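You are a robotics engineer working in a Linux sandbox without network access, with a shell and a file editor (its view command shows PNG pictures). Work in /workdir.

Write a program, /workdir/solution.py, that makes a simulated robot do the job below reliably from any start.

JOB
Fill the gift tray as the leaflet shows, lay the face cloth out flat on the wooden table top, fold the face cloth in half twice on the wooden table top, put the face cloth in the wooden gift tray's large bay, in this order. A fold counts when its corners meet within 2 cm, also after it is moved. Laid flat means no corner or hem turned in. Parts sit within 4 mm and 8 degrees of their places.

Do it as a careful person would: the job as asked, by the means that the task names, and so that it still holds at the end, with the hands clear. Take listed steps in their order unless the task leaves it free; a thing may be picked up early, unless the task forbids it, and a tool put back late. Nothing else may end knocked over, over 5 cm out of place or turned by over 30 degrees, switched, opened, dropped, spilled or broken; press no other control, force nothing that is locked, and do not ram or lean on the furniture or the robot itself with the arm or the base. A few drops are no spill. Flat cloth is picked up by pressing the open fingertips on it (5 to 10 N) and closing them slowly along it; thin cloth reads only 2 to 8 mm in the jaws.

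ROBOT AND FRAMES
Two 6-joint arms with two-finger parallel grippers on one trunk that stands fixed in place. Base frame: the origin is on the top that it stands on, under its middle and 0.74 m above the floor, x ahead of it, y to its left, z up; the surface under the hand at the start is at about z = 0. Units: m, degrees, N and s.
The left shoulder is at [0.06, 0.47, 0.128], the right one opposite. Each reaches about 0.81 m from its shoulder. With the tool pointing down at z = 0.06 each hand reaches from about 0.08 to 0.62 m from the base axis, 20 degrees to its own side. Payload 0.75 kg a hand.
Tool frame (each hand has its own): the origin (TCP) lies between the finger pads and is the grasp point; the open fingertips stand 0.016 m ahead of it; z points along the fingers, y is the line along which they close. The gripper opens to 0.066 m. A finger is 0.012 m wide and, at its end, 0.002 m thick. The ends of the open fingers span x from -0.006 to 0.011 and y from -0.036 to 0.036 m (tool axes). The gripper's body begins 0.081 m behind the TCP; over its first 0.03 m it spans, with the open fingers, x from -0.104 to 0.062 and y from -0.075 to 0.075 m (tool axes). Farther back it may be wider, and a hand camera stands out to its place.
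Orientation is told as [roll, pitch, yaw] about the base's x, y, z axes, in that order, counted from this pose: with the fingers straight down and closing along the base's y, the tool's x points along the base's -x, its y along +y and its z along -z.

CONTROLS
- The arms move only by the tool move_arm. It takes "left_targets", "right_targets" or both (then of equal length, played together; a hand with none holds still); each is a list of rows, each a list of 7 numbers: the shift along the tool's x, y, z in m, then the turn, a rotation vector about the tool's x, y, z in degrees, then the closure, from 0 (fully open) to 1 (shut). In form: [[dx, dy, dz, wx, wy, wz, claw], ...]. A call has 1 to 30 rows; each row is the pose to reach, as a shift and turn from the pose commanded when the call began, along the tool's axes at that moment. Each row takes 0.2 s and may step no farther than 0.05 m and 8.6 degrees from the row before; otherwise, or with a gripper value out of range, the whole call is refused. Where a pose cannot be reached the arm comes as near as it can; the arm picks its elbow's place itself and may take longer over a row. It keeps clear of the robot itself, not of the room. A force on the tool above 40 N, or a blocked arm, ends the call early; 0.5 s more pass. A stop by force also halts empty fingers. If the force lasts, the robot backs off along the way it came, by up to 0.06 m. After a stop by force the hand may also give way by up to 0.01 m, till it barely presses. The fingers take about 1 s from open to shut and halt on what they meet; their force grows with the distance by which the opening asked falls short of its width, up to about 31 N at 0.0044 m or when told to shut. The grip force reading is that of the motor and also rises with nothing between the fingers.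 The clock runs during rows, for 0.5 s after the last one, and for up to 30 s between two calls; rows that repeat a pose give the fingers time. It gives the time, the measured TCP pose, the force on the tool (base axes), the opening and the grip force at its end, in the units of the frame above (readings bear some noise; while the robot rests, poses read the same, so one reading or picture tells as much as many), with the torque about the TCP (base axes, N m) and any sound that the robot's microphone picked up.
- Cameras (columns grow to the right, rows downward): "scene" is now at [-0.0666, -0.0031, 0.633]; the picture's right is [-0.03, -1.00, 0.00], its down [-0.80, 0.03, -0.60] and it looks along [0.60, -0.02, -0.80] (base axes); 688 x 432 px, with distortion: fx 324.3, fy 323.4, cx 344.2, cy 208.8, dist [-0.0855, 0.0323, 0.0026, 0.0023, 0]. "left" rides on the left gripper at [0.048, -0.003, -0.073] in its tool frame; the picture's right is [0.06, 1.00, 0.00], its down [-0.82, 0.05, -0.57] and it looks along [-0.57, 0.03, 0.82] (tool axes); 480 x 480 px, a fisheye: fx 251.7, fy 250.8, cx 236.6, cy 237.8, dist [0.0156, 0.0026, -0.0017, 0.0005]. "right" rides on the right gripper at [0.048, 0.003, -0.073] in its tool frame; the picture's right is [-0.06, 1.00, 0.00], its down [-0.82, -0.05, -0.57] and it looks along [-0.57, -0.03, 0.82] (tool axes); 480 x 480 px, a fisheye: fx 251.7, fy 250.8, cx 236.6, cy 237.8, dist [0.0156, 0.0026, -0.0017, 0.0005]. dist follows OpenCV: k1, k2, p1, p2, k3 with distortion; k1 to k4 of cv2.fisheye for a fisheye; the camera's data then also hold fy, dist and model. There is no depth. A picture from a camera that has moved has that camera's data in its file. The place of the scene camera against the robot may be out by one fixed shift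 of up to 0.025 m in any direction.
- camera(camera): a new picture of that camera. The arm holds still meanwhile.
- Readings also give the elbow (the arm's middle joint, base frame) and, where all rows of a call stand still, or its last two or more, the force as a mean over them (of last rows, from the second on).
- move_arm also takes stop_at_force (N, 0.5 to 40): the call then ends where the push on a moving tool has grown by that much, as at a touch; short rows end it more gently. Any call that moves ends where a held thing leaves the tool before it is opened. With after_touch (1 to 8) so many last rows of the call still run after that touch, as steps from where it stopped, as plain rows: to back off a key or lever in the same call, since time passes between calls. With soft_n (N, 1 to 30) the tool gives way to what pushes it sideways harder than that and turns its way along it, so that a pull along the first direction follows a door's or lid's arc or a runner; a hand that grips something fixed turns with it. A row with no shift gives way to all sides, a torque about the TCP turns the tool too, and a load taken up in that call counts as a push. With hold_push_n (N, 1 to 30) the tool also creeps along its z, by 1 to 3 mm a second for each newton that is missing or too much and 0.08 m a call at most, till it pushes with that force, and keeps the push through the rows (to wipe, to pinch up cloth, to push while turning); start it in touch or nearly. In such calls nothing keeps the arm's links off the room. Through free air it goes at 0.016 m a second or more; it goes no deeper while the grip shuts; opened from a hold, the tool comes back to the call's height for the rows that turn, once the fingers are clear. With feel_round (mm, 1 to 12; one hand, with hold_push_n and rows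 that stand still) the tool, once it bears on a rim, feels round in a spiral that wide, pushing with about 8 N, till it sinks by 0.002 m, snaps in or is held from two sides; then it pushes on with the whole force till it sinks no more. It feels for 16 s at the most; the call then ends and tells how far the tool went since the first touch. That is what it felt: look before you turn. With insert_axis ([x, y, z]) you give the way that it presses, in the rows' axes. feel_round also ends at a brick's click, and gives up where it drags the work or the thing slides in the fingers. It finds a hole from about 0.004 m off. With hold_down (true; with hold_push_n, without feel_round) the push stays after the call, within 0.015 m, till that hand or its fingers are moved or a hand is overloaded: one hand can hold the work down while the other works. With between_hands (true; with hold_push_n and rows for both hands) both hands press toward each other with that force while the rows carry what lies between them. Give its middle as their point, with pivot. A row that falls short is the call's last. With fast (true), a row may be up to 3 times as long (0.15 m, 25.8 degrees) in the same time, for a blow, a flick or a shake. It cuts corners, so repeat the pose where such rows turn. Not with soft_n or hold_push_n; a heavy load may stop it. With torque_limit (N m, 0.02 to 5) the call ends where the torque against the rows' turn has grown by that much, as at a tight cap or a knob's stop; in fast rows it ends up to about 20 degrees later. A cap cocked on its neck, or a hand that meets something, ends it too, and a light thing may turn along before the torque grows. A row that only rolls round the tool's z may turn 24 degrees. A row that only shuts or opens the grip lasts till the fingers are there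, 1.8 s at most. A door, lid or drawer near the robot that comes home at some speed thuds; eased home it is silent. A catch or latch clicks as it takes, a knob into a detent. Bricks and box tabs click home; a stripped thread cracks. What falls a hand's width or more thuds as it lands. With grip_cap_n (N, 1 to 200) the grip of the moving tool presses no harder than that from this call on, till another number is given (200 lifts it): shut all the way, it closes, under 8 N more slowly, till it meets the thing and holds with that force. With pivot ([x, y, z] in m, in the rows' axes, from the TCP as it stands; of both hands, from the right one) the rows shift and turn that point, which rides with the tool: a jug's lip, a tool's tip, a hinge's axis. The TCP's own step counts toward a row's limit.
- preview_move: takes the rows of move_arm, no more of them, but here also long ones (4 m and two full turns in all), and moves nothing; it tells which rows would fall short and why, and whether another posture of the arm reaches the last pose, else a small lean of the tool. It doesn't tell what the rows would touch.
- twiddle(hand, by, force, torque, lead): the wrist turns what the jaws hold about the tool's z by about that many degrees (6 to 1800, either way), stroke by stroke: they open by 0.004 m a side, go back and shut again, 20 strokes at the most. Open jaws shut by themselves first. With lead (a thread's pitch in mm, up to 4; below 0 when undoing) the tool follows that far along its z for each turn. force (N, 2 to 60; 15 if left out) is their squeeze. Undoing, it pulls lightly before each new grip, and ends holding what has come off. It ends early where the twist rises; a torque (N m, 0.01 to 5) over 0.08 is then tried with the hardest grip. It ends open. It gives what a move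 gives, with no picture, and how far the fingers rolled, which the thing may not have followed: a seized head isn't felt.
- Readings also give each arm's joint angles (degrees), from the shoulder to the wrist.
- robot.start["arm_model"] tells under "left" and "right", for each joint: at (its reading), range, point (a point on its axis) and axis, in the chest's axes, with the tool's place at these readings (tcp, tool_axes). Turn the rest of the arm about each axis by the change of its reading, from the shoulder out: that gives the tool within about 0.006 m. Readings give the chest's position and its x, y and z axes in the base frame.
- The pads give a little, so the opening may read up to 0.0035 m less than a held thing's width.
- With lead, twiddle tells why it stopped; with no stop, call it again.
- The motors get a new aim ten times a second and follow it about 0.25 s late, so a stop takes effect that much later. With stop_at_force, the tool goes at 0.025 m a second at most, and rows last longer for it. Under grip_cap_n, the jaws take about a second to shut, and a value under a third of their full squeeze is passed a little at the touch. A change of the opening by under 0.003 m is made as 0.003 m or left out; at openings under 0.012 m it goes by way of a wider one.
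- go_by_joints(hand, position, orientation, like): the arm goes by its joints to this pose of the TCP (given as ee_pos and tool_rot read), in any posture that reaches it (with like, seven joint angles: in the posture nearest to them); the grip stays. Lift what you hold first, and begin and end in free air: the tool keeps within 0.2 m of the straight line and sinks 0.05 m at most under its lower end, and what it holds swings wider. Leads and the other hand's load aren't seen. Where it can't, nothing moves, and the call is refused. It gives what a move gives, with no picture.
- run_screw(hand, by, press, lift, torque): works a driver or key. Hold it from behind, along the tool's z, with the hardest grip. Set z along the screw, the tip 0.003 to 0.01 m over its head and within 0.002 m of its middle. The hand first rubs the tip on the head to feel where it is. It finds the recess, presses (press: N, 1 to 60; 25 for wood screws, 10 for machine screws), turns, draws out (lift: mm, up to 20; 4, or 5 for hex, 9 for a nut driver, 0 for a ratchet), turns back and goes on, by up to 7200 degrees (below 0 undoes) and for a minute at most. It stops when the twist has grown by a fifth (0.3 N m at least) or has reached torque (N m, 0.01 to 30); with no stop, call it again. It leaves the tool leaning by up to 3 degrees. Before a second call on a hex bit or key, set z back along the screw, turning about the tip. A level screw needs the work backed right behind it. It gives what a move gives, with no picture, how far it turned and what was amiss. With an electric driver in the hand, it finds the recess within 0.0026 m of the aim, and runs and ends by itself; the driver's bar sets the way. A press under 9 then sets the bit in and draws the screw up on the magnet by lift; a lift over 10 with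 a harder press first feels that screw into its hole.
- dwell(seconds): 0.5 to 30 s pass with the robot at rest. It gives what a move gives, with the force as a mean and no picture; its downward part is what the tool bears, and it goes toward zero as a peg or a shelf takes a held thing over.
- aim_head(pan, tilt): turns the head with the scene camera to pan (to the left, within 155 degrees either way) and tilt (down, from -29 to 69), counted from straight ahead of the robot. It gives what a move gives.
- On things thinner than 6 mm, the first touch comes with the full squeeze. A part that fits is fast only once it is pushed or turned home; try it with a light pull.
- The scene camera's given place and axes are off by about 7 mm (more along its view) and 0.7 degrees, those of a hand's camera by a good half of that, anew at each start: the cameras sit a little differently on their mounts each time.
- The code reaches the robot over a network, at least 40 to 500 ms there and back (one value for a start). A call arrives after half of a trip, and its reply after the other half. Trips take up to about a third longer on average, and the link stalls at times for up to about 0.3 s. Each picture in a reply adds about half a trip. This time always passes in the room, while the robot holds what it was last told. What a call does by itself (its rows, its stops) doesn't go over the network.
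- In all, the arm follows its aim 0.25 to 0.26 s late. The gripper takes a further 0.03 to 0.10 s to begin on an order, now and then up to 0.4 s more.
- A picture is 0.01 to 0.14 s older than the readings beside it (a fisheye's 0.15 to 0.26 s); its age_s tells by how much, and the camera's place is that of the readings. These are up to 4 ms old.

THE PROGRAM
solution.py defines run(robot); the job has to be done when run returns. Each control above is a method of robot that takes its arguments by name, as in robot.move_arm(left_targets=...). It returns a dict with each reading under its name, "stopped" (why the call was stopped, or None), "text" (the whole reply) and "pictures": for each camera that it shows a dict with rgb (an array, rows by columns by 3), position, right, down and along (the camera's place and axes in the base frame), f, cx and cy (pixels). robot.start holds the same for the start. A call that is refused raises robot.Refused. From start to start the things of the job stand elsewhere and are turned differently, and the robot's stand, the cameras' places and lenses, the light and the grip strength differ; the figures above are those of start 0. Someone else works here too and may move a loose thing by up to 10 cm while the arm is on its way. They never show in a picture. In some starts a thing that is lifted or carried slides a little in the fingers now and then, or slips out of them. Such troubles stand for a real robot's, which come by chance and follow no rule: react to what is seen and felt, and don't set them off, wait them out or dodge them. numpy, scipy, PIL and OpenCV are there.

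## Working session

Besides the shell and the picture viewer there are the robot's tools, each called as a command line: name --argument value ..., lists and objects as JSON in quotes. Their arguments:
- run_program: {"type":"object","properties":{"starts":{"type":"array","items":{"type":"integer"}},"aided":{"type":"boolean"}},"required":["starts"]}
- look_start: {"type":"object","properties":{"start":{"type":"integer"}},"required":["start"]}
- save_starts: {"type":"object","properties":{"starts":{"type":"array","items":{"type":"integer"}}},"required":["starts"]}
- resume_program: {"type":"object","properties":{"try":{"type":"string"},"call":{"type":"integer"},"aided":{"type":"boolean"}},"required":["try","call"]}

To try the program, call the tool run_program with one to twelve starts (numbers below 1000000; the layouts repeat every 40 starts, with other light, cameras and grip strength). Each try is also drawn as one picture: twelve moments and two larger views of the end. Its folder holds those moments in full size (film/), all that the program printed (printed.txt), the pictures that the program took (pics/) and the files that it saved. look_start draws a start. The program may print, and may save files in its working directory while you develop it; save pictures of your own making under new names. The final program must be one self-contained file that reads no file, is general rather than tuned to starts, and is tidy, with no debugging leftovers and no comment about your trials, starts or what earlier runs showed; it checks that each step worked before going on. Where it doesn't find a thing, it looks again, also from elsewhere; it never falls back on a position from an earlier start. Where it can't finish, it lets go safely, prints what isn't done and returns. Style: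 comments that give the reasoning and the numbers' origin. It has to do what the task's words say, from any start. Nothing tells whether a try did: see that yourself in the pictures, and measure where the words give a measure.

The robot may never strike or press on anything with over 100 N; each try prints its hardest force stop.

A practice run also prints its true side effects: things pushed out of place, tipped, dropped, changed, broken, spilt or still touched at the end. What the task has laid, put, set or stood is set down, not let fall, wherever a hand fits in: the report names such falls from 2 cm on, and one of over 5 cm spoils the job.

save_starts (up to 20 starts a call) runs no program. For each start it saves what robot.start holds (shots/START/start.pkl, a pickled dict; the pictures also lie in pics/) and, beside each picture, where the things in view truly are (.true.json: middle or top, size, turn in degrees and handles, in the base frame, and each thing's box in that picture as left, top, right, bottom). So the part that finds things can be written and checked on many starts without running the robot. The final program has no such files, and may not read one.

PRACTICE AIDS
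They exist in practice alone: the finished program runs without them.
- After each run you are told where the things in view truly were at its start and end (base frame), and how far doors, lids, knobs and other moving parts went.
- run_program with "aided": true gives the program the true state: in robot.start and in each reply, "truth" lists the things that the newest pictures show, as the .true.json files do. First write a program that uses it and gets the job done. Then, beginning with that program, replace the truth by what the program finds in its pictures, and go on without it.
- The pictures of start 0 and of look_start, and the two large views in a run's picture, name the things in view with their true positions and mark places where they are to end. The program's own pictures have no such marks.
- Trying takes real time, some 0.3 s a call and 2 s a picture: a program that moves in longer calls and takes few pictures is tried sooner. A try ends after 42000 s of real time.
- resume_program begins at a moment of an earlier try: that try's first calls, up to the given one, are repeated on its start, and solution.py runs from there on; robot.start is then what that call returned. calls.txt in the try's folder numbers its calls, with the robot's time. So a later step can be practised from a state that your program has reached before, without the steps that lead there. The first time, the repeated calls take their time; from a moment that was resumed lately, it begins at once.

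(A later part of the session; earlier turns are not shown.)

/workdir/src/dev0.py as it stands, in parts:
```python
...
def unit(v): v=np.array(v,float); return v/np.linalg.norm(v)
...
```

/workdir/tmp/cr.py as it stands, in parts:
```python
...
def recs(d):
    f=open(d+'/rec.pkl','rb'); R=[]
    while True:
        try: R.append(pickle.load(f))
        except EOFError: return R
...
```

```bash
cd /workdir && cat src/g_outline.py src/dbgtools.py src/exp.py tmp/main_cloth.py tmp/main_q.py tmp/main_parts.py; cat tmp/fs.py tmp/cl.sh tmp/q.sh tmp/cr.py tmp/pp.py; ls runs | tail -50
```

```text
from f_parts import *
# ----------------------------------------------------------------------------
# Seeing the cloth: its outline on the table, its corners and edges.
# ----------------------------------------------------------------------------
SIDE = 0.300        # of the square cloth
LAYER = 0.006       # height that each layer adds


def line_through(points):
    """Middle, direction (first point to last) and largest deviation of the best line."""
    middle = points.mean(0)
    direction = np.linalg.svd(points - middle, full_matrices=False)[2][0]
    direction = direction * np.sign(direction @ (points[-1] - points[0]) + 1e-12)
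    return middle, direction, np.abs((points - middle) @ left_of(direction)).max()


def left_of(v):
    return vec(-v[1], v[0])


def crossing(first, second):
    (a, u, _), (b, v, _) = first, second
    return a + u * ((b - a) @ left_of(v)) / (u @ left_of(v) + 1e-12)


class Corner:
    """A convex corner.  Going round counter-clockwise, one edge comes in and one goes out."""

    def __init__(self, coming, going):
        self.xy = crossing(coming, going)
        self.edges = going[1], -coming[1]               # both pointing away from it
        self.inward = unit(going[1] - coming[1])
        self.angle = wrap(heading(self.edges[1]) - heading(self.edges[0]))
        self.rough = coming[2] + going[2]

    def inside(self, depth):
        return self.xy + depth * self.inward


class Outline:
    """The cloth's footprint as one picture shows it, for cloth between the heights z0 and z1.

    Only the part within `reach` of `around`, along x and y, is traced.
    """
    STEP = 0.002

    def __init__(self, view, z0=0.0, z1=LAYER, around=(0.3, 0.0), reach=0.8):
        count, labels, stats, _ = cv2.connectedComponentsWithStats(
            cv2.morphologyEx(view.mask(is_purple), cv2.MORPH_OPEN, np.ones((3, 3))))
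        if count < 2 or stats[1:, 4].max() < 300:
            raise Trouble('the face cloth is not in sight')
        patch = (labels == 1 + stats[1:, 4].argmax()).astype(np.uint8)
        # Blue over green is +0.28 on the cloth and -0.17 on wood, in sun or shade; the edge lies half way.
        green, blue = view.rgb[..., 1], view.rgb[..., 2]
        purple = np.where(cv2.dilate(patch, np.ones((5, 5))), (blue - green) / (blue + green + 20) - 0.05, -0.2)
        pixels = np.stack(np.meshgrid(*map(np.arange, patch.shape[::-1])), -1)
        dark = cv2.blur(view.rgb.max(-1), (5, 5)) < 62
        hidden = cv2.dilate(((dark & (patch == 0)) | ~view.shows(pixels, 2)).astype(np.uint8), np.ones((9, 9)))
        # The silhouette is the footprint smeared along the line of sight; what the views
        # of it on the lowest and the highest level have in common is the footprint.
        spots = view.on_level(pixels[patch > 0][::7], z0)[:, :2]
        origin, end = np.clip([spots.min(0) - 0.02, spots.max(0) + 0.02], vec(*around) - reach, vec(*around) + reach)
        if min(end - origin) < 0.02:
            raise Trouble('the face cloth is not where it was')
        grid = origin + 0.001 * np.stack(np.meshgrid(*map(np.arange, (end - origin) / 0.001)), -1)
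        levels = [view.project(np.dstack([grid, np.full(grid.shape[:2], z)])) for z in (z0, z1)]
        inside = np.min([view.sample(level, purple.astype(np.float32)) for level in levels], 0) > 0
        contours = cv2.findContours(inside.astype(np.uint8), cv2.RETR_EXTERNAL, cv2.CHAIN_APPROX_NONE)[0]
        if not contours:
            raise Trouble('the face cloth is not in sight')
        contour = max(contours, key=cv2.contourArea)
        self.area = cv2.contourArea(contour) * 1e-6
        ring = contour[::int(np.sign(cv2.contourArea(contour, True))) or 1, 0]
        ring = origin + 0.001 * np.mean([np.roll(ring, k, 0) for k in range(-2, 3)], 0)
        run = np.r_[0, np.cumsum(np.linalg.norm(np.diff(ring, axis=0), axis=1))]
        self.points = np.column_stack([np.interp(np.arange(0, run[-1], self.STEP), run, c) for c in ring.T])
        seen = view.project(np.column_stack([self.points, np.full(len(self.points), (z0 + z1) / 2)]))
        # It isn't the cloth's own edge where a finger or a border cuts it off.
        self.clear = (view.sample(seen[None], hidden)[0] == 0) & (np.abs(self.points - around).max(1) < reach - 0.003)
        self.middle = self.points.mean(0)
        self.corners = self.find_corners()

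    def stretch(self, start, near, far):
        """The line through the outline between two distances from point `start`; None if it is hidden."""
        ks = (start + np.arange(round(near / self.STEP), round(far / self.STEP) + 1)) % len(self.points)
        return line_through(self.points[ks[self.clear[ks]]]) if self.clear[ks].mean() > 0.6 else None

    def find_corners(self):
        """Corners of about a right angle, judged by the edges from 8 to 50 mm away."""
        before, after = (np.roll(self.points, k, 0) - self.points for k in (12, -12))
        bend = np.sum(unit(before) * unit(after), 1)
        corners = []
        for i in np.flatnonzero((bend > -0.5) & (bend >= np.max([np.roll(bend, k) for k in range(-12, 13)], 0))):
            coming, going = self.stretch(i, -0.05, -0.008), self.stretch(i, 0.008, 0.05)
            if coming and going:
                corner = Corner(coming, going)
                if 60 < corner.angle < 115 and np.linalg.norm(corner.xy - self.points[i]) < 0.012:
                    corners.append(corner)
        return corners

    def rectangle(self, depth, width, within):
        """Its corners, counter-clockwise from the near left one, if it is a rectangle of about that size."""
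        box = cv2.boxPoints(cv2.minAreaRect(self.points.astype(np.float32)))
        count = len(self.points)
        marks = sorted(np.linalg.norm(self.points - corner, axis=1).argmin() for corner in box)
        spans = [np.arange(a + 4, b - 3) % count for a, b in zip(marks, marks[1:] + [marks[0] + count])]
        if min(map(len, spans)) < 10:
            return None
        lines = [line_through(self.points[span]) for span in spans]
        corners = np.array([crossing(lines[i - 1], lines[i]) for i in range(4)])
        corners = np.roll(corners, -(corners @ (-1, 1)).argmax(), 0)
        sides = np.linalg.norm(np.roll(corners, -1, 0) - corners, axis=1)
        log('  rectangle', mm(sides), 'stray', mm([line[2] for line in lines]), mm(corners[0]), '%.0f' % heading(corners[0] - corners[1]))  #dbg
        fits = np.abs(sides - (width, depth) * 2).max() < within and max(line[2] for line in lines) < within
        return corners if fits else None

    def corner_near(self, xy, within=0.03):
        near = [c for c in self.corners if np.linalg.norm(c.xy - xy) < within]
        return min(near, key=lambda c: np.linalg.norm(c.xy - xy), default=None)

    def deviation(self, a, b):
        """How far the outline strays at most from the straight edge between two points."""
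        way = a + np.linspace(0.05, 0.95, 30)[:, None] * (b - a)
        return np.linalg.norm(way[:, None] - self.points, axis=2).min(1).max()

    def extent(self, origin, direction, within):
        """How far the outline reaches from `origin` along `direction`, in a strip of half-width `within`."""
        along, across = (self.points - origin) @ direction, (self.points - origin) @ left_of(direction)
        strip = (np.abs(across) < within) & (along > 0)
        if (strip & self.clear).sum() < within / self.STEP:
            raise Trouble("the face cloth's edge is hidden")
        return np.median(along[strip & self.clear])
"""Development only: logging and overlays."""
import time, pickle
_f=None; _t0=time.time(); KEPT=[]; STATE={'calls':0,'time':0,'truth':{}}
def log(*a):
    global _f
    if _f is None: _f=open('log.txt','w')
    print('%3d %5.1f'%(STATE['calls'],STATE['time']),*a,file=_f,flush=True)
def mm(v): return '['+' '.join('%.1f'%(1000*x) for x in v)+']'
def mmdeg(d): return mm(d[:3])+'('+' '.join('%.1f'%x for x in d[3:])+')'
def keep(view,scene,tag,fitted=(0,),marks=()):
    im=np.clip(view.rgb,0,255).astype(np.uint8)[:,:,::-1].copy(); k=2
    im=cv2.resize(im,None,fx=k,fy=k,interpolation=cv2.INTER_CUBIC)
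    pt=lambda a:tuple(int(round(((q+.5)*k-.5)*16)) for q in a)
    for w in (fitted if scene else ()):
        P,n,f,wt=find_edges(view,[scene[w]]+scene[:w]+scene[w+1:],2); u=view.project(apply(scene[w][1],P))
        for a,b in zip(u,f):
            g=np.linalg.norm(a-b); cv2.circle(im,pt(a),20,(0,0,255) if np.isnan(g) else (0,255,0) if g<1 else (0,255,255),-1,cv2.LINE_AA,4)
    for i,P in enumerate(marks):
        for a in view.project(np.atleast_2d(P)): cv2.circle(im,pt(a),36,[(0,255,0),(0,0,255),(255,255,0),(0,255,255)][i%4],-1,cv2.LINE_AA,4)
    if view.fisheye: im=cv2.rotate(im,cv2.ROTATE_180)
    KEPT.append(tag); cv2.imwrite('k%03d_%s.jpg'%(STATE['calls'],tag.replace(' ','')),im,[1,88])
class Spy:
    def __init__(s,robot):
        s._r=robot; s.start=robot.start; s.Refused=robot.Refused; s._see(robot.start)
        s._f=None if isinstance(robot,Replay) else open('rec.pkl','wb'); s._rec('start',{},robot.start)
    def _rec(s,n,k,r):
        if s._f: pickle.dump((n,k,dict(r)),s._f); s._f.flush()
    def _see(s,r):
        STATE['time']=r.get('time',STATE['time']); STATE['reply']=r
        for t in r.get('truth') or []: STATE['truth'][t['name']]=t
    def __getattr__(s,n):
        f=getattr(s._r,n)
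        def g(**k):
            r=f(**k); STATE['calls']+=1; s._see(r); s._rec(n,k,r); return r
        return g
def checkpoint(name,*objs):
    body=objs[0]; r=body.robot; body.robot=None; pickle.dump((STATE['calls'],objs),open('cp_%s.pkl'%name,'wb')); body.robot=r; log('CHECKPOINT',name)
def restore(robot,path):
    n,objs=pickle.load(open('/workdir/runs/'+path,'rb')); objs[0].robot=Spy(robot); STATE['calls']=n; return objs
def truth(name):
    return STATE['truth'].get(name)
def records(run):
    import glob
    f=open(sorted(glob.glob('/workdir/runs/%s*/rec.pkl'%run))[-1],'rb'); out=[]
    while True:
        try: out.append(pickle.load(f))
        except EOFError: return out
class Replay:
    Refused=KeyError
    def __init__(s,run,skip=0): s.r=records(run); s.i=skip; s.start=s.r[skip][2]
    def __getattr__(s,n):
        def g(**k):
            s.i+=1; m,_,r=s.r[s.i]; assert m==n,(s.i,m,n); return r
        return g
def keep_outline(view,o,tag,z=0.003,marks=()):
    """the picture rectified to the table, seen from above (x up, y left)"""
    m=o.middle; n=260; k=0.001
    g=np.stack(np.meshgrid(np.arange(-n,n),np.arange(-n,n)),-1); P=np.dstack([m[0]-g[...,1]*k,m[1]-g[...,0]*k,np.full(g.shape[:2],z)])
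    im=np.clip(view.sample(view.project(P)),0,255).astype(np.uint8)[:,:,::-1].copy()
    pt=lambda p:(int(round(n-(p[1]-m[1])/k)),int(round(n-(p[0]-m[0])/k)))
    for p,c in zip(o.points[::2],o.clear[::2]): cv2.circle(im,pt(p),0,(0,255,0) if c else (0,0,255),-1)
    for c in o.corners: cv2.line(im,pt(c.xy),pt(c.inside(.02)),(0,255,255),1); cv2.putText(im,'%.0f/%.1f'%(c.angle,c.rough*1000),pt(c.inside(.03)),0,.4,(255,255,255),1)
    for i,p in enumerate(marks): cv2.circle(im,pt(p),2,[(0,255,0),(0,0,255),(255,255,0),(0,255,255)][i%4],-1)
    cv2.imwrite('k%03d_%s.jpg'%(STATE['calls'],tag.replace(' ','')),im,[1,90])
def true_corners():
    t=truth('face cloth'); return None if t is None else np.array(t['own_corners'])
def note_cloth(tag,view,o):
    C=true_corners(); keep_outline(view,o,tag,marks=[] if C is None else C)
    if C is not None:
        near=[(int(np.linalg.norm(C[:,:2]-c.xy,axis=1).argmin()),c) for c in o.corners]
        log('  see',tag,'area %.4f'%o.area,' '.join('c%d%s'%(i,mm(c.xy-C[i,:2])) for i,c in near),'| true',(C*1000).round().astype(int).tolist(),truth('face cloth').get('lies_open'))
def note_head(body,tag):
    v=body.look()
    try: note_cloth(tag,v,Outline(v))
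    except Trouble: pass
def rel(tag):
    C=true_corners(); D=max(np.linalg.norm(a[:2]-b[:2]) for a in C for b in C); t=truth('face cloth')
    log('REL',tag,((C-C[3])*1000).round().astype(int)[:3].tolist(),mm(C[3]),'max %.0f'%(D*1000),'top',t['top_z'],t.get('lies_open'))
def variant():
    import os
    return int(os.getcwd().split('start')[-1].split('/')[0]) if 'start' in os.getcwd() else 0
"""experiment helpers on top of prog"""
from prog import *
def resume(robot,path):
    """checkpoints are taken with both arms parked, so the commands stand"""
    return restore(robot,path)
def R(body,tag,arm=None):
    v=body.look(arm); keep(v,[],tag); rel(tag)
def shift(tag,before):
    C=true_corners(); now=(C-C[3])[:3]; D=max(np.linalg.norm(a[:2]-b[:2]) for a in C for b in C)
    log('SHIFT',tag,((now-before)[:,:2]*1000).round().astype(int).tolist(),'z',(now[:,2]*1000).round().astype(int).tolist(),'max %.0f'%(D*1000),'top',truth('face cloth')['top_z']); return now
import prog
def stow(robot,cp,**k):
    body,f,c=resume(robot,cp); vars(prog).update(k); R(body,'start'); C=true_corners(); now=(C-C[3])[:3]
    f.stow(c); shift('stow',now); park(body,f.left); R(body,'end')
def run(robot):
    body=Body(Spy(robot)); tray=calibrate(body); checkpoint('cal',body,tray)
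    f=Folder(body,Filler(body,tray))
    try:
        f.fold_and_stow(); f.overview(5); rel('end')
    except (Trouble,robot.Refused) as t:
        log('GAVE UP',t); body.look()
def run(robot):
    import importlib, exp
    L=open('/workdir/tmp/queue.txt').read().strip().split('\n'); open('/workdir/tmp/queue.txt','w').write('\n'.join(L[1:])+'\n')
    log('EXP',L[0])
    try: eval(L[0],vars(exp),{'robot':robot})
    except (Trouble,robot.Refused) as t: log('GAVE UP',t)
def run(robot):
    body=Body(Spy(robot)); tray=calibrate(body); checkpoint('cal',body,tray)
    t=truth('wooden gift tray'); log('TRUE tray',t['centre'],t['yaw'])
    f=Filler(body,tray); f.fill(); park(body,body.left); checkpoint('filled',body,f); body.look()
import sys,re,glob,numpy as np,ast
# fs.py run... : fold statistics in the cloth's own frame
def rel(l):
    m=re.search(r'REL (\w+) (\[\[.*?\]\]) \[(.*?)\]',l); c3=np.array([float(x) for x in m[3].split()]); return np.vstack([np.array(ast.literal_eval(m[2]))+c3,c3])
def f(v): return '('+','.join('%3.0f'%x for x in v)+')'
A={k:[] for k in ('f1L','f1R','e2','c1','st','end')}
for run in sys.argv[1:]:
  for d in sorted(glob.glob('/workdir/runs/%s*/log.txt'%run)):
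    L=open(d).read().split('\n'); R={}; W={}; stage=None; N={}
    for l in L:
        if ' REL ' in l:
            t=l.split(' REL ')[1].split()[0]; R[t]=rel(l)
            if t.startswith('step'): stage=t; W[t]=[]
        if ' pinched ' in l and ' w ' in l and stage: W[stage].append(float(l.split(' w ')[1].split()[0])*1000)
        if 'NOTE' in l and stage: N.setdefault(stage,[]).append(l.split('NOTE')[1].strip())
    o=d.split('/')[-2].replace('_start','/').ljust(8)
    if 'step1' in R:
        C=R['step1']; y=(C[3]-C[0])[:2]; y/=np.linalg.norm(y); M=np.array([[y[1],-y[0]],y])
        a,b=M@(C[2]-C[3])[:2],M@(C[1]-C[0])[:2]; A['f1L'].append(a); A['f1R'].append(b)
        o+=' F1 w%s L%s R%s'%(f(W.get('step0',[])),f(a),f(b))
        if 'step0' in R and 'laid1' in R: o+=' drift%s'%f([(M@(C[k]-R['laid1'][k])[:2])[0] for k in (3,0)])
        if 'step2' in R:
            C=R['step2']; e=[M@(C[k]-C[3])[:2] for k in range(3)]; A['e2'].append(e[0]); A['c1'].append(e[1]); mx=lambda C:max(np.linalg.norm((p-q)[:2]) for p in C for q in C)
            o+=' | F2 w%s c0%s c1%s c2%s max %2.0f'%(f(W['step1']),*map(f,e),mx(C))
            if 'end' in R:
                E=R['end']; A['st'].append((E[0]-E[3])[:2]-e[0]); A['end'].append([mx(C),mx(E)]); o+=' | ST w%s d0%s d2%s max %2.0f'%(f(W['step2']),f((E[0]-E[3])[:2]-e[0]),f((E[2]-E[3])[:2]-e[2]),mx(E))
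    print(o,' '.join('; '.join(v) for v in N.values()),' '.join(l.split('TROUBLE')[1][:40] for l in L if 'TROUBLE' in l)[:90])
print(' '.join('%s %s+-%s'%(k,f(np.mean(v,0)),f(np.std(v,0))) for k,v in A.items() if v))
# cl.sh run [pattern] : cloth summary
for d in /workdir/runs/$1_start*; do echo == $d; grep -E "${2:-flatten|REL|TROUBLE|GAVE|rectangle}" $d/log.txt | cut -c1-${3:-150}; done
# q.sh from to : REL lines of experiment runs
for n in $(seq -f %03g $1 ${2:-$1}); do for d in /workdir/runs/${n}_*; do echo == $n; grep -E "${3:-EXP|REL|SHIFT|GAVE|landed|pinched [lr]|gaps}" $d/log.txt | cut -c11-125 | sed 's/REL //; s/\], \[/|/g; s/, /,/g'; done; done
import sys,glob,pickle,re,ast
sys.path.insert(0,'/workdir/src'); sys.dont_write_bytecode=True
import prog; from prog import *
prog.log=lambda *a:None
def recs(d):
    f=open(d+'/rec.pkl','rb'); R=[]
    while True:
        try: R.append(pickle.load(f))
        except EOFError: return R
def cloth(r): return [t for t in r['truth'] if t['name']=='face cloth'][0]
if __name__=='__main__':
  out=[]
  for d in sorted(glob.glob('/workdir/runs/038_*')+glob.glob('/workdir/runs/064_*')):
    if not glob.glob(d+'/cp_step1.pkl'): continue
    n,(body,f,c)=pickle.load(open(d+'/cp_step1.pkl','rb')); r=recs(d)[n][2]; v=View(r['pictures']['scene']); v.T=body.scene_pose; v=balance(v)
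    o=Outline(v,0,0.012); C=np.array(cloth(r)['own_corners'])[:,:2]; y=unit(C[3]-C[0]); x=-left_of(y)
    dep=[o.extent(C[0]+0.02*y+0.07*x,x,0.012)+0.07,o.extent((C[0]+C[3])/2+0.07*x,x,0.012)+0.07,o.extent(C[3]-0.02*y+0.07*x,x,0.012)+0.07]
    n0,(b0,f0,c0)=pickle.load(open(d+'/cp_step0.pkl','rb')); F=np.array(cloth(recs(d)[n0][2])['own_corners'])[:,:2]
    sides=[np.linalg.norm(F[i]-F[(i+1)%4]) for i in range(4)]; y0=unit(F[3]-F[0]); 
    row=[(C[1]-C[0])@x,(C[2]-C[3])@x,*dep,*sides,(F[1]-F[0])@y0,(F[2]-F[3])@y0]; out.append(row); print(d[-11:],(np.array(row)*1000).round().astype(int))
  print(np.corrcoef(np.array(out).T)[:2].round(2))
import sys,glob,cv2,numpy as np,os
sys.path.insert(0,'/workdir/src')
from prog import *
# pp.py cols H run:call[,call] ... : raw pictures by call number
cols,H=int(sys.argv[1]),int(sys.argv[2]); ims=[]
for spec in sys.argv[3:]:
    run,calls=spec.split(':'); R=records(run+'/../'+run if False else run) if False else None
    f=open('/workdir/runs/%s/rec.pkl'%run,'rb'); R=[]
    while True:
        try: R.append(pickle.load(f))
        except EOFError: break
    for c in calls.split(','):
        c=int(c); c=min((i for i in range(1,len(R)) if R[i][0]=='camera'),key=lambda i:abs(i-c))
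        (name,p),=[(n,p) for n,p in R[c][2]['pictures'].items() if n==R[c][1]['camera']]
        im=np.asarray(p['rgb'],np.uint8)[:,:,::-1].copy(); v=View(p)
        if name=='scene':
            m=cv2.morphologyEx(balance(v).mask(is_purple),cv2.MORPH_OPEN,np.ones((3,3))); ys,xs=np.nonzero(m); x,y=int(np.median(xs)),int(np.median(ys)); r=110
            im=cv2.copyMakeBorder(im,r,r,r,r,0)[y:y+2*r,x:x+2*r]
        else: im=cv2.rotate(im,cv2.ROTATE_180)[::-1,::-1].copy()
        im=cv2.resize(im,(H,H),interpolation=cv2.INTER_CUBIC); cv2.putText(im,'%s %d %s'%(run[-7:].split('t')[-1],c,name),(4,16),0,.55,(0,255,255),2); ims.append(im)
while len(ims)%cols: ims.append(np.zeros_like(ims[0]))
cv2.imwrite('/workdir/tmp/m.png',np.vstack([np.hstack(ims[i:i+cols]) for i in range(0,len(ims),cols)]))
038_start36
038_start4
038_start7
039_start7
040_start7
041_start12
042_start3
043_start3
044_start3
045_start12
046_start12
047_start3
048_start12
049_start3
050_start12
051_start3
052_start3
053_start12
054_start12
055_start3
056_start12
057_start3
058_start12
059_start3
060_start3
061_start3
062_start12
063_start3
064_start1
064_start10
064_start14
064_start17
064_start22
064_start28
064_start31
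064_start35
064_start5
064_start8
065_start10
065_start11
065_start13
065_start14
065_start15
065_start16
065_start18
065_start19
065_start26
065_start28
065_start6
065_start9
```

```bash
cd /workdir && cat src/b_fit.py src/c_things.py; python3 tmp/fs.py 065; df -h /workdir | tail -1; nproc
```

```text
from a_geom import *
# ----------------------------------------------------------------------------
# Fitting solid models to a picture.  A model's edges are projected, the colour
# step that each should show is predicted by casting a ray on either side of
# it, and the pose is moved till the predicted steps lie on the seen ones.
# ----------------------------------------------------------------------------
WOOD = vec(185, 146, 100)       # the table top; every picture is balanced to this colour
HAZE = 10                       # added before taking a hue, so that the noise of near-black has none
SIDE_SHADE = 0.62               # upright faces get about this share of the light on level ones


class Solid:
    """A convex block between two level outlines (counter-clockwise), maybe with holes."""

    def __init__(self, foot, z0, z1, colour, top=None, holes=()):
        top = foot if top is None else top
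        self.low = np.column_stack([foot, np.full(len(foot), z0)])
        self.high = np.column_stack([top, np.full(len(top), z1)])
        sides = unit(np.cross(np.roll(self.low, -1, 0) - self.low, self.high - self.low))
        self.normals = np.vstack([sides, UP, -UP])
        self.levels = np.r_[np.sum(sides * self.low, 1), z1, -z0]
        self.colour, self.holes = vec(*colour), holes

    def span(self, origin, dirs):
        """Where rays enter and leave the block, and the faces there."""
        slope = dirs @ self.normals.T
        t = (self.levels - self.normals @ origin) / np.where(np.abs(slope) < 1e-9, 1e-9, slope)
        t_in, t_out = np.where(slope < 0, t, -9), np.where(slope >= 0, t, 9)
        return t_in.max(1), t_out.min(1), t_in.argmax(1), t_out.argmin(1)

    def hit(self, origin, dirs):
        """Range to the block along each ray (inf for a miss) and the upward part of the face hit."""
        t_in, t_out, face, _ = self.span(origin, dirs)
        up = self.normals[face, 2]
        for hole in self.holes:
            h_in, h_out, _, h_face = hole.span(origin, dirs)
            through = (h_in < t_in + 1e-6) & (h_out > t_in)
            t_in, up = np.where(through, h_out, t_in), np.where(through, -hole.normals[h_face, 2], up)
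        return np.where((t_in < t_out - 1e-6) & (t_in > 0), t_in, np.inf), up

    def edges(self):
        pairs = [(ring, np.roll(ring, -1, 0)) for ring in (self.low, self.high)] + [(self.low, self.high)]
        own = np.concatenate([np.stack(pair, 1) for pair in pairs])
        return np.concatenate([own] + [hole.edges() for hole in self.holes])


def rectangle(x0, x1, y0, y1):
    return vec([x0, y0], [x1, y0], [x1, y1], [x0, y1])


def centred(size_x, size_y, x=0.0, y=0.0):
    return rectangle(x - size_x / 2, x + size_x / 2, y - size_y / 2, y + size_y / 2)


def circle(radius, x=0.0, y=0.0):
    return np.array([radius * toward(a) + (x, y) for a in range(0, 360, 10)])


class Model:
    """Solids in one frame, with points spread along their edges.

    It is recognised by the patch of colour that passes the test `own`; that patch lies
    within `radius` of the point `pivot`.
    """

    def __init__(self, solids, spacing=0.003, own=None, pivot=(0, 0, 0), radius=0.1):
        self.solids, self.own, self.pivot, self.radius = solids, own, vec(*pivot), radius
        points, tangents = [], []
        for a, b in np.concatenate([s.edges() for s in solids]):
            n = max(1, round(np.linalg.norm(b - a) / spacing))
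            points.append(a + (np.arange(n)[:, None] + 0.5) / n * (b - a))
            tangents.append(np.tile(unit(b - a), (n, 1)))
        self.points, self.tangents = np.concatenate(points), np.concatenate(tangents)


def balance(view):
    """Scales the picture's channels so that the table has its standard colour."""
    h, w = view.rgb.shape[:2]
    pixels = np.mgrid[8:w:8, 8:h:8].reshape(2, -1).T
    pixels = pixels[view.shows(pixels)]
    spots = view.on_level(pixels, 0.0)
    colours = view.rgb[pixels[:, 1], pixels[:, 0]] + 1
    red, blue = np.log(colours[:, 0] / colours[:, 1]), np.log(colours[:, 2] / colours[:, 1])
    wood = (spots[:, 0] < 0.8) & (red > 0.1) & (red < 0.4) & (blue < -0.22) & (colours[:, 1] > 60)
    if wood.sum() > 40:
        view.rgb = view.rgb * (WOOD / np.median(colours[wood], 0)).astype(np.float32)
    return view


def render(view, scene, pixels):
    """Expected colour (zero where unknown) and range at the pixels for a scene of (model, pose) pairs."""
    dirs = view.rays(pixels)
    ranges, colours = np.full(len(dirs), np.inf), np.zeros((len(dirs), 3))
    for model, T in scene:
        origin, local = (view.T[:3, 3] - T[:3, 3]) @ T[:3, :3], dirs @ T[:3, :3]
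        for solid in model.solids:
            t, up = solid.hit(origin, local)
            nearer = t < ranges - 1e-5
            ranges[nearer] = t[nearer]
            colours[nearer] = solid.colour * np.where(up[nearer, None] > 0.9, 1.0, SIDE_SHADE)
    return colours, ranges


def looks(rgb):
    """Hue and a little of the brightness: shadows change the latter, so it counts less."""
    return np.concatenate([unit(rgb + HAZE), 0.12 * np.log(rgb.sum(-1, keepdims=True) + 3 * HAZE)], -1)


def visible_edges(view, scene):
    """The edge points of the scene's first model that should show as a clean step.

    Gives them with their pixels, normals in the picture, and the looks of both sides;
    the first side is always a known surface, the second is nan if it is not.
    """
    model, T = scene[0]
    points = apply(T, model.points)
    pixels = view.project(points)
    along = view.project(points + 0.001 * model.tangents @ T[:3, :3].T) - pixels
    distance = np.linalg.norm(points - view.T[:3, 3], axis=1)
    # Edges that point nearly at the camera have no clear direction in the picture.
    keep = view.shows(pixels, 6) & (np.linalg.norm(along, axis=1) * distance > 0.0003 * view.focal[0])
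    points, pixels, distance = model.points[keep], pixels[keep], distance[keep]
    normal = unit(along[keep])[:, ::-1] * (1, -1)
    colours, ranges = render(view, scene, np.concatenate([pixels + k * normal for k in (-0.1, 0.1, -1.5, 1.5)]))
    sides, ranges = looks(colours).reshape(4, -1, 4), ranges.reshape(4, -1)
    step, beyond = sides[1] - sides[0], np.abs(sides[:2] - sides[2:]).max(0)
    # No second step may lie within the blur's width; beside a step in hue, one in shade does no harm.
    in_hue = np.linalg.norm(step[:, :3], axis=1) > 0.05
    alone = (beyond[:, :3].max(1) < 0.025) & (in_hue | (beyond[:, 3] < 0.01))
    keep = (np.abs(ranges[:2].min(0) - distance) < 0.0015) & (np.linalg.norm(step, axis=1) > 0.03) & alone
    sides = np.where(colours.reshape(4, -1, 3)[:2].any(-1, keepdims=True), sides[:2], np.nan)
    flip = np.isnan(sides[0, :, :1])
    normal, sides = np.where(flip, -normal, normal), np.where(flip, sides[::-1], sides)
    return points[keep], pixels[keep], normal[keep], sides[0, keep], sides[1, keep]


def find_edges(view, scene, reach):
    """Looks up to `reach` pixels across each visible edge point for the step that it should make.

    Gives the model's points, their normals, the pixels found (nan for none) and weights.
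    """
    points, pixels, normal, first, second = visible_edges(view, scene)
    if not len(points):
        return points, normal, pixels, np.zeros(0)
    ks = np.arange(-reach - 2.5, reach + 2.6, 0.5)
    line = pixels[:, None] + ks[:, None] * normal[:, None]
    along = normal[:, None, ::-1] * (1, -1)
    profile = np.mean([view.sample(line + k * along) for k in (-1.5, 0, 1.5)], 0)
    # Steps are peaks of the colour's change, its grey part turned down.
    change = profile[:, 6:-2] - profile[:, 2:-6]
    change = np.linalg.norm(change - 0.6 * change.mean(-1, keepdims=True), axis=-1)
    peak = (change[:, 1:-1] >= change[:, :-2]) & (change[:, 1:-1] > change[:, 2:])
    ks, seen = ks[5:-5], looks(profile)
    before, after, first, second = seen[:, 1:-9], seen[:, 9:-1], first[:, None], second[:, None]
    # Of several steps the best is the one that goes the expected way between the expected colours.
    # Against an unknown background any step away from the thing's own colour will do.
    off_before = np.linalg.norm(before - first, axis=-1)
    known = np.sum((after - before) * (second - first), -1) / np.sum((second - first) ** 2, -1)
    unknown = (np.linalg.norm(after - first, axis=-1) - off_before) / 0.1
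    off_after = np.linalg.norm(after - second, axis=-1)
    score = np.clip(np.where(np.isnan(known), unknown, known), 0, 1) * peak * np.exp(
        -((off_before + np.where(np.isnan(known), off_before, off_after)) / 0.3) ** 2 - 0.5 * (ks / (reach + 1)) ** 2)
    best, rows = score.argmax(1), np.arange(len(score))
    a, b, c = (change[rows, best + k] for k in range(3))
    found = pixels + (ks[best] + 0.25 * (a - c) / np.minimum(a - 2 * b + c, -1e-6))[:, None] * normal
    found[score[rows, best] < 0.15] = np.nan
    return points, normal, found, np.minimum(b / 25, 1) * np.sqrt(score[rows, best])


def fit(views, arrange, spread, reaches, start=0.0):
    """Finds the parameters x for which arrange(x), a (camera pose, scene) for each view, matches the pictures.

    The edges of each scene's first entry are used, sought within each of `reaches` in turn.
    x is drawn toward zero with the standard deviations `spread`.  Gives x, and for each
    view the share and number of the visible edge points that are met within a pixel.
    """
    spread = np.asarray(spread, float)
    z = start / spread
    for reach in reaches:
        edges = []
        for view, (camera, scene) in zip(views, arrange(z * spread)):
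            view.T = camera
            edges.append(find_edges(view, scene, reach))
        # Neighbouring points err alike, so no picture counts for more than 150 of them.
        weight = np.concatenate([w * np.sqrt(150 / max(len(w), 150)) for _, _, _, w in edges])

        def gaps(z):
            return [np.sum((view.project(apply(scene[0][1], points), camera) - found) * normal, 1)
                    for view, (camera, scene), (points, normal, found, _) in zip(views, arrange(z * spread), edges)]

        def residuals(z):       # Cauchy's loss: a wrong edge far off pulls little
            g, scale = np.nan_to_num(np.concatenate(gaps(z))), reach / 4
            return np.r_[weight * np.sign(g) * scale * np.sqrt(np.log1p((g / scale) ** 2)), 0.5 * z]

        z = least_squares(residuals, z, method='lm', max_nfev=10 * (len(z) + 1)).x
    for view, (camera, _) in zip(views, arrange(z * spread)):
        view.T = camera
    met = [np.abs(np.nan_to_num(g, nan=9)) < 1 for g in gaps(z)]
    return z * spread, [(m.sum() / max(len(m), 1), int(m.sum())) for m in met]


def fit_pose(view, model, T, rest, shift, tilt, spin, reaches=(8, 5, 3, 2)):
    """The model's pose near T, with the share and number of its edge points that are met.

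    shift (m), tilt and spin (degrees) say how far off T may be; `rest` is the rest of the scene.
    """
    camera, pivot, back = view.T, pose(model.pivot), pose(-model.pivot)

    def placed(x):
        return nudged(T @ pivot, x) @ back

    x, [met] = fit([view], lambda x: [(camera, [(model, placed(x))] + rest)],
                   [*np.broadcast_to(shift, 3), tilt, tilt, spin], reaches)
    return (placed(x), *met)


def match(view, model, poses, rest, reach):
    """Coarse search: draws the model in each pose and slides the patch of its own colour
    `reach` pixels around.  The poses share one pivot.  Gives them slid home, the best first."""
    pivot = apply(poses[0], model.pivot)
    middle = view.project(pivot)
    half = model.radius * view.focal[0] / np.linalg.norm(pivot - view.T[:3, 3])
    cell = max(1.0, half / 24)

    def grid(cells):
        return middle + cell * np.stack(np.meshgrid(*[np.arange(-cells, cells + 1)] * 2), -1)

    n, m = int(half / cell), int(reach / cell) + 1

    def drawn(scene, cells):
        colours, _ = render(view, scene, grid(cells).reshape(-1, 2))
        return model.own(*tints(colours)).reshape(2 * cells + 1, -1).astype(np.float32)

    seen = view.sample(grid(n + m), cv2.GaussianBlur(view.mask(model.own).astype(np.float32), (0, 0), 0.4 * cell))
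    seen *= 1 - cv2.dilate(drawn(rest, n + m), np.ones((3, 3)))     # known things of a like colour
    results = []
    for T in poses:
        patch = cv2.GaussianBlur(drawn([(model, T)], n), (0, 0), 0.6)
        _, score, _, place = cv2.minMaxLoc(cv2.matchTemplate(seen, patch - 0.3 * cv2.dilate(
            patch, np.ones((7, 7))), cv2.TM_CCORR))
        moved = view.on_level(middle + cell * (vec(*place) - m), pivot[2])[0]
        results.append((-score / np.sqrt(patch.sum() + 1), pose(moved - pivot) @ T))
    return [T for _, T in sorted(results, key=lambda r: r[0])]


def blobs(view, mask, z, smallest, largest):
    """The outlines (n x 2, on the level z) of the mask's patches within an area range, largest first."""
    mask = cv2.morphologyEx(cv2.morphologyEx(mask, cv2.MORPH_CLOSE, np.ones((3, 3))), cv2.MORPH_OPEN, np.ones((3, 3)))
    found = []
    for contour in cv2.findContours(mask, cv2.RETR_EXTERNAL, cv2.CHAIN_APPROX_NONE)[0]:
        if len(contour) > 12:
            outline = view.on_level(contour[:, 0], z)[:, :2].astype(np.float32)
            if smallest < cv2.contourArea(outline) < largest:
                found.append(outline)
    return sorted(found, key=cv2.contourArea, reverse=True)
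from b_fit import *
# ----------------------------------------------------------------------------
# The things of the job.  Sizes and colours (under balanced light) are those of
# the articles themselves, measured in close pictures.
# ----------------------------------------------------------------------------
PALE_WOOD, FELT_PINK = (205, 168, 112), (160, 88, 104)
BROWN, SOAP_PINK, PAPER = (128, 80, 50), (215, 135, 158), (210, 202, 195)
GREEN, SILVER, BLACK = (82, 122, 66), (175, 170, 165), (36, 33, 30)
MIRROR = (0, 0, 0)              # the tin's side shows its surroundings: no colour can be expected


def is_pink(red, blue, light):
    return (red > 0.33) & (blue > -0.08) & (blue < red - 0.1) & (light > 60)


def is_brown(red, blue, light):
    return (red > 0.37) & (blue < -0.25) & (light > 40) & (light < 175)


def is_green(red, blue, light):
    return (red < -0.1) & (blue < -0.12) & (light > 50)


def is_purple(red, blue, light):
    return (blue > 0.18) & (red > 0.03) & (blue > red + 0.04) & (light > 35)


# Tray frame: origin on the table under its middle, x along it toward the insert,
# y from the round pocket toward the oblong one.
FLOOR, INSERT_TOP, WALL_TOP = 0.006, 0.016, 0.036
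OBLONG_POCKET, ROUND_POCKET, LARGE_BAY = (0.100, 0.0363), (0.100, -0.056), (-0.047, 0.0)
TRAY = Model([
    Solid(centred(0.300, 0.210), 0, WALL_TOP, PALE_WOOD,
          holes=[Solid(centred(0.288, 0.198), FLOOR, WALL_TOP, PALE_WOOD)]),
    Solid(rectangle(0.050, 0.056, -0.099, 0.099), FLOOR, 0.020, PALE_WOOD),
    Solid(rectangle(0.056, 0.144, -0.099, 0.099), FLOOR, INSERT_TOP, FELT_PINK,
          holes=[Solid(centred(0.058, 0.088, *OBLONG_POCKET), FLOOR, INSERT_TOP, FELT_PINK),
                 Solid(circle(0.024, *ROUND_POCKET), FLOOR, INSERT_TOP, FELT_PINK)]),
], spacing=0.004, own=is_pink, pivot=(0.100, 0, INSERT_TOP), radius=0.125)

# Part frames: origin under the middle, z out of the printed (or open) top, x across the width.
SLATS = 0.025                   # height of the dish's slats, on which the soap lies
DISH = Model([Solid(centred(0.0555, 0.085), 0.0047, 0.032, BROWN,
                    holes=[Solid(centred(0.046, 0.074), SLATS, 0.032, BROWN)])],
             own=is_brown, pivot=(0, 0, 0.028), radius=0.062)
SOAP = Model([Solid(centred(0.0426, 0.0705), 0, 0.0256, SOAP_PINK),
              Solid(centred(0.043, 0.0287), 0, 0.0258, PAPER)], own=is_pink, pivot=(0, 0, 0.022), radius=0.054)
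TIN = Model([Solid(circle(0.0225), 0, 0.0336, MIRROR), Solid(circle(0.0235), 0.0336, 0.0338, SILVER),
             Solid(circle(0.0201), 0.0338, 0.034, GREEN)], own=is_green, pivot=(0, 0, 0.034), radius=0.036)


def finger_model(width, z0, z1):
    """Both fingers between two depths in the tool frame.  They are wedges that meet at the tips."""
    def section(z, side):
        back = (0.016 - z) / 0.041
        ys = side * (width / 2 + vec(0.004 * back, 0.0017 + 0.0173 * back))
        return rectangle(-0.0019 - 0.0146 * back, 0.008 + 0.0083 * back, ys.min(), ys.max())

    return Model([Solid(section(z0, side), z0, z1, BLACK, top=section(z1, side)) for side in (1, -1)], 0.002)


def search(view, model, areas, yaws, rest, z=0.0, tilt=0.3, rise=0.001, skip=lambda xy: False):
    """Tries the model on each patch of its colour.  Gives the best pose and its share of edges met."""
    best = (None, 0.0, 0)
    for outline in blobs(view, view.mask(model.own), z + model.pivot[2], *areas)[:6]:
        middle = vec(*cv2.minAreaRect(outline)[0])
        if skip(middle):
            continue
        poses = [flat_pose(middle, z + model.pivot[2], yaw) @ pose(-model.pivot) for yaw in yaws]
        size = model.radius * view.focal[0] / np.linalg.norm(at(middle, z) - view.T[:3, 3])
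        for T in match(view, model, poses, rest, 0.6 * size)[:2]:
            result = fit_pose(view, model, T, rest, (0.01, 0.01, rise), tilt, 8,
                              [r for r in (16, 10, 6) if r < size / 4] + [4, 3, 2])
            if result[1] * min(result[2], 40) > best[1] * min(best[2], 40):
                best = result
    return best[:2]
065/10   F1 w(  5, 10) L(  3,  7) R( -1, 12) drift( -4, -1) | F2 w(  8) c0(  3,  5) c1(  3, 14) c2(  1,  6) max 14 | ST w( 18) d0( -4, -1) d2(  5,  4) max 12  
065/11   F1 w(  6,  5) L(  6,  8) R(  0, 12) drift( -3, -1) | F2 w(  8) c0(  1,-69) c1(  6, 12) c2(  3,  6) max 81 | ST w( 19) d0(  2,-18) d2(  4,  5) max 103  
065/13   F1 w(  5,  5) L(  3,  8) R(  0, 11) drift( -2, -3) | F2 w(  8) c0(  0,  5) c1(  1, 15) c2(  0,  8) max 15 | ST w( 17) d0( -2,  1) d2(  6,  4) max 15   the face cloth was not held  the face cloth was not held
065/14   F1 w(  5,  5) L(  6, 10) R( -3, 13) drift( -2,  1) | F2 w(  8) c0(  0,-70) c1( -1, 12) c2(  2, 10) max 82 | ST w( 22) d0( 11,-20) d2(  4,  4) max 108 bring [24.9 10.1]  the face cloth was not held  the face cloth was not held
065/15   F1 w(  5, 11) L(  2,  4) R(  1, 10) drift( -1,  0) | F2 w(  8) c0(  2, -0) c1(  4, 12) c2( -1,  3) max 12 | ST w( 18) d0( -5,  2) d2(  4,  5) max 13  
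065/16   F1 w(  5, 12) L(  5,  5) R(  3, 10) drift(  1,  1) | F2 w(  7) c0( -2,-67) c1(  7, 10) c2(  2,  5) max 77 | ST w( 19) d0(  8, 70) d2(  6,  4) max 15   the face cloth was not held
065/18   F1 w(  6,  6) L(  8,  8) R( -2, 11) drift( -3,  3) | F2 w(  8) c0(  8,  1) c1(  6, 10) c2(  5,  8) max 12 | ST w( 18) d0( -3,  1) d2(  6,  6) max 18   the face cloth was not held
065/19   F1 w(  5,  5) L( -0,  9) R( -8, 14) drift(  2, -2) | F2 w(  8) c0(  7,  6) c1( -0, 17) c2( -2, 10) max 17 | ST w( 20) d0(  4, -0) d2(  7,  3) max 15  
065/26   F1 w(  5,  6) L(  0,  6) R(-12, 13) drift(  1, -2) | F2 w( 10) c0( 18, -9) c1(  7, 10) c2( -1,  6) max 24 | ST w( 19) d0(  0,  3) d2(  5, -0) max 19 bring [16.9 22.7] 
065/28   F1 w(  5,  5) L(  2, 10) R( -9, 16) drift(  2,  3) | F2 w( 10) c0(  5,  9) c1(  6, 18) c2( -0,  9) max 18 | ST w( 18) d0( -1, -5) d2(  3,  2) max 16 bring [15.2 24.7] 
065/6    F1 w(  5,  6) L(  5,  4) R(  8,  0) drift(  0,  1) | F2 w( 13) c0(  0,-12) c1( 13,  7) c2(  3,  4) max 23 | ST w( 20) d0(  6,  3) d2(  3,  1) max 14  
065/9    F1 w(  5, 12) L(  7,  6) R(  3, 11) drift( -1,  0) | F2 w(  8) c0(  0,-60) c1(  6, 14) c2(  4,  6) max 74 | ST w( 21) d0(  6, 63) d2(  8,  4) max 19  
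f1L (  4,  7)+-(  3,  2) f1R ( -2, 11)+-(  5,  4) e2 (  4,-22)+-(  5, 32) c1 (  5, 12)+-(  4,  3) st (  2,  8)+-(  5, 27) end ( 37, 31)+-( 29, 34)
/dev/vda        252G  4.0G   78G   5% /
2
```

```bash
cd /workdir && for s in 9 11 14 16 6 26 10 15; do echo $s $(grep -E "REL laid2|REL step2" runs/065_start$s/log.txt | cut -c1-90 | tr '\n' '|'); done
```

```text
9 132 185.5 REL laid2 [[1, -80, 24], [5, -70, 35], [7, 6, 16]] [152.0 72.0 3.0] max 86 top 0|137 194.1 REL step2 [[0, -60, 45], [6, 14, 13], [4, 6, 8]] [159.0 67.0 3.0] max 74 top 0.0|
11 131 178.9 REL laid2 [[6, -85, 24], [8, -74, 32], [5, 7, 14]] [165.0 70.0 3.0] max 92 top 0|136 187.2 REL step2 [[3, -69, 39], [6, 12, 14], [3, 6, 6]] [164.0 68.0 3.0] max 81 top 0.0|
14 160 234.2 REL laid2 [[15, -84, 23], [10, -75, 34], [4, 10, 13]] [162.0 65.0 3.0] max 95 to|165 242.9 REL step2 [[5, -70, 33], [-2, 12, 12], [1, 10, 6]] [165.0 60.0 3.0] max 82 top 0|
16 153 216.0 REL laid2 [[8, -84, 24], [12, -73, 35], [3, 5, 14]] [171.0 72.0 3.0] max 89 top |158 224.4 REL step2 [[2, -67, 35], [6, 10, 12], [2, 5, 7]] [176.0 67.0 3.0] max 77 top 0.0|
6 159 222.7 REL laid2 [[6, -77, 23], [16, -78, 34], [4, 4, 12]] [154.0 75.0 3.0] max 83 top |164 231.2 REL step2 [[1, -12, 22], [12, 8, 11], [3, 4, 7]] [153.0 73.0 3.0] max 23 top 0.0|
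26 145 226.8 REL laid2 [[12, -64, 22], [1, -63, 39], [-1, 6, 11]] [158.0 59.0 3.0] max 71 top|150 236.3 REL step2 [[18, -8, 20], [7, 10, 11], [-1, 6, 8]] [161.0 56.0 3.0] max 24 top 0.|
10 128 174.2 REL laid2 [[12, -84, 25], [6, -71, 31], [2, 6, 14]] [147.0 65.0 3.0] max 91 top |133 182.4 REL step2 [[3, 5, 20], [3, 14, 12], [1, 6, 6]] [147.0 56.0 3.0] max 14 top 0.041|
15 127 185.2 REL laid2 [[16, -90, 23], [22, -83, 40], [1, 4, 13]] [170.0 71.0 4.0] max 95 top|132 193.9 REL step2 [[2, 0, 20], [3, 12, 11], [-1, 3, 5]] [170.0 66.0 3.0] max 12 top 0.04|
```

```bash
cd /workdir && python3 tmp/pp.py 4 380 065_start9:131,137 065_start11:130,136 065_start14:159,165 065_start10:127,133
```

```text
(no output)
```

View /workdir/tmp/m.png

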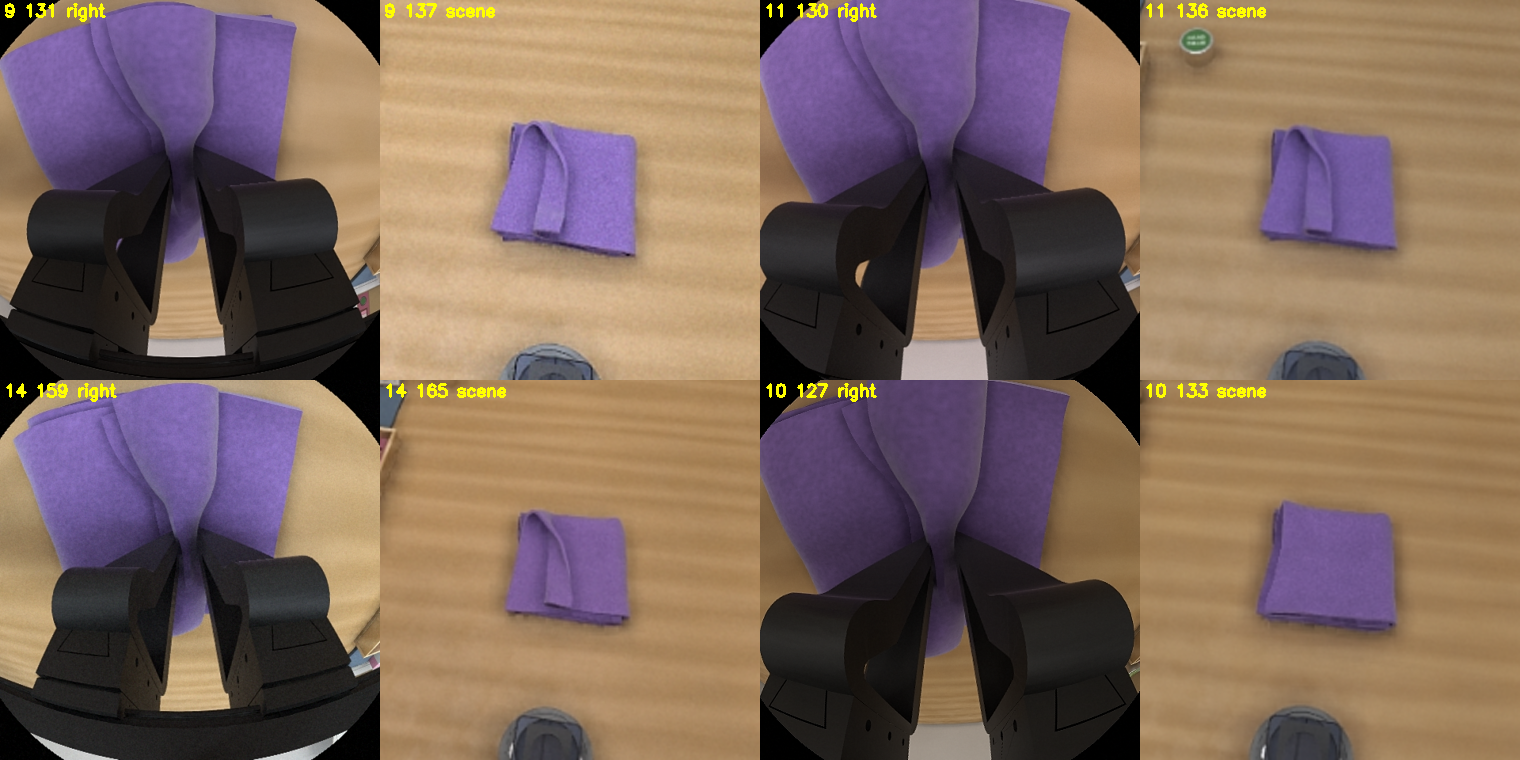

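```bash
cd /workdir && cat > tmp/sep.py <<'E'
import sys; sys.path.insert(0,'/workdir/tmp')
from cr import *
for d in sorted(glob.glob('/workdir/runs/%s_*'%sys.argv[1])):
    R=recs(d); o=[]
    for i,(n,k,r) in enumerate(R):
        if n=='move_arm' and 'grip_cap_n' in k and 'left_targets' in k and 'right_targets' in k:
            p=R[i-1][2]; a,b=np.array(p['left_ee_pos']),np.array(p['right_ee_pos']); u=unit(a-b)
            o.append('%d: sep %3.0f F %3.0f %3.0f w %4.1f %4.1f'%(i,1000*np.linalg.norm(a-b),np.array(p['left_force'])@u,np.array(p['right_force'])@u,1000*r['left_grip_width'],1000*r['right_grip_width']))
    print(d[-8:],' | '.join(o))
E
python3 tmp/sep.py 065; python3 tmp/sep.py 064
```

```text
_start10 66: sep 240 F  -2  -1 w  6.0  5.7 | 93: sep 254 F  -1  -0 w  5.0 10.3
_start11 67: sep 215 F  13  -7 w  5.2  4.4 | 94: sep 240 F   2  -0 w 12.2  7.8
_start13 70: sep 217 F  24 -23 w 14.8 14.8 | 92: sep 219 F   6 -13 w  0.0  5.7 | 113: sep 219 F  26 -23 w  6.8  4.9 | 141: sep 243 F  -4  -0 w  5.3  4.9
_start14 67: sep 219 F  24 -19 w  5.5  0.2 | 84: sep 221 F   7  -3 w  5.3  8.2 | 123: sep 233 F   5   1 w  4.9  4.9
_start15 63: sep 225 F  -0  -2 w 11.5  8.2 | 91: sep 242 F  -2   0 w  5.3 10.7
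_start16 69: sep 211 F  15 -11 w  7.6  0.0 | 90: sep 212 F   4  -2 w  7.6  3.9 | 117: sep 239 F  -0   1 w  4.8 12.2
_start18 81: sep 229 F  -2  -1 w  4.7  5.0 | 109: sep 251 F   4   2 w  6.5  5.7
_start19 67: sep 229 F   6  -4 w  5.8  4.9 | 95: sep 247 F  -2   0 w  4.9  4.9
_start26 68: sep 210 F  -0  -2 w  4.2  8.0 | 107: sep 231 F   0   1 w  5.3  5.6
_start28 65: sep 233 F   3  -2 w  6.5  8.5 | 104: sep 249 F  -1  -3 w  7.5 10.9
5_start6 90: sep 235 F  20 -13 w  8.7  4.8 | 118: sep 250 F  -4  -2 w  5.2  5.6
5_start9 66: sep 240 F  -0  -1 w  7.9  5.0 | 94: sep 255 F  -2   1 w  5.0 12.2
4_start1 69: sep 228 F   1  -2 w  6.1  5.0 | 96: sep 246 F  -1   0 w  8.6  7.2
_start10 66: sep 243 F   4   0 w  6.5  6.0
_start14 
_start17 63: sep 227 F   4  -2 w  4.8  5.2 | 90: sep 245 F  -1  -0 w  8.0  6.0
_start22 67: sep 222 F  13  -8 w  5.1  5.1 | 95: sep 244 F  -1   1 w  5.3  5.3
_start28 
_start31 66: sep 216 F   3  -4 w  5.5  5.1 | 93: sep 235 F  -4   0 w  5.1  9.0
_start35 66: sep 228 F   1  -2 w  5.4  6.9 | 93: sep 250 F   0   0 w  5.1 11.4
4_start5 69: sep 214 F  14  -8 w  6.6  4.6 | 96: sep 236 F  -3   0 w  5.2  4.8
4_start8 82: sep 230 F   6  -5 w  4.8  5.6 | 109: sep 244 F  -7  -0 w  6.3  5.6
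```

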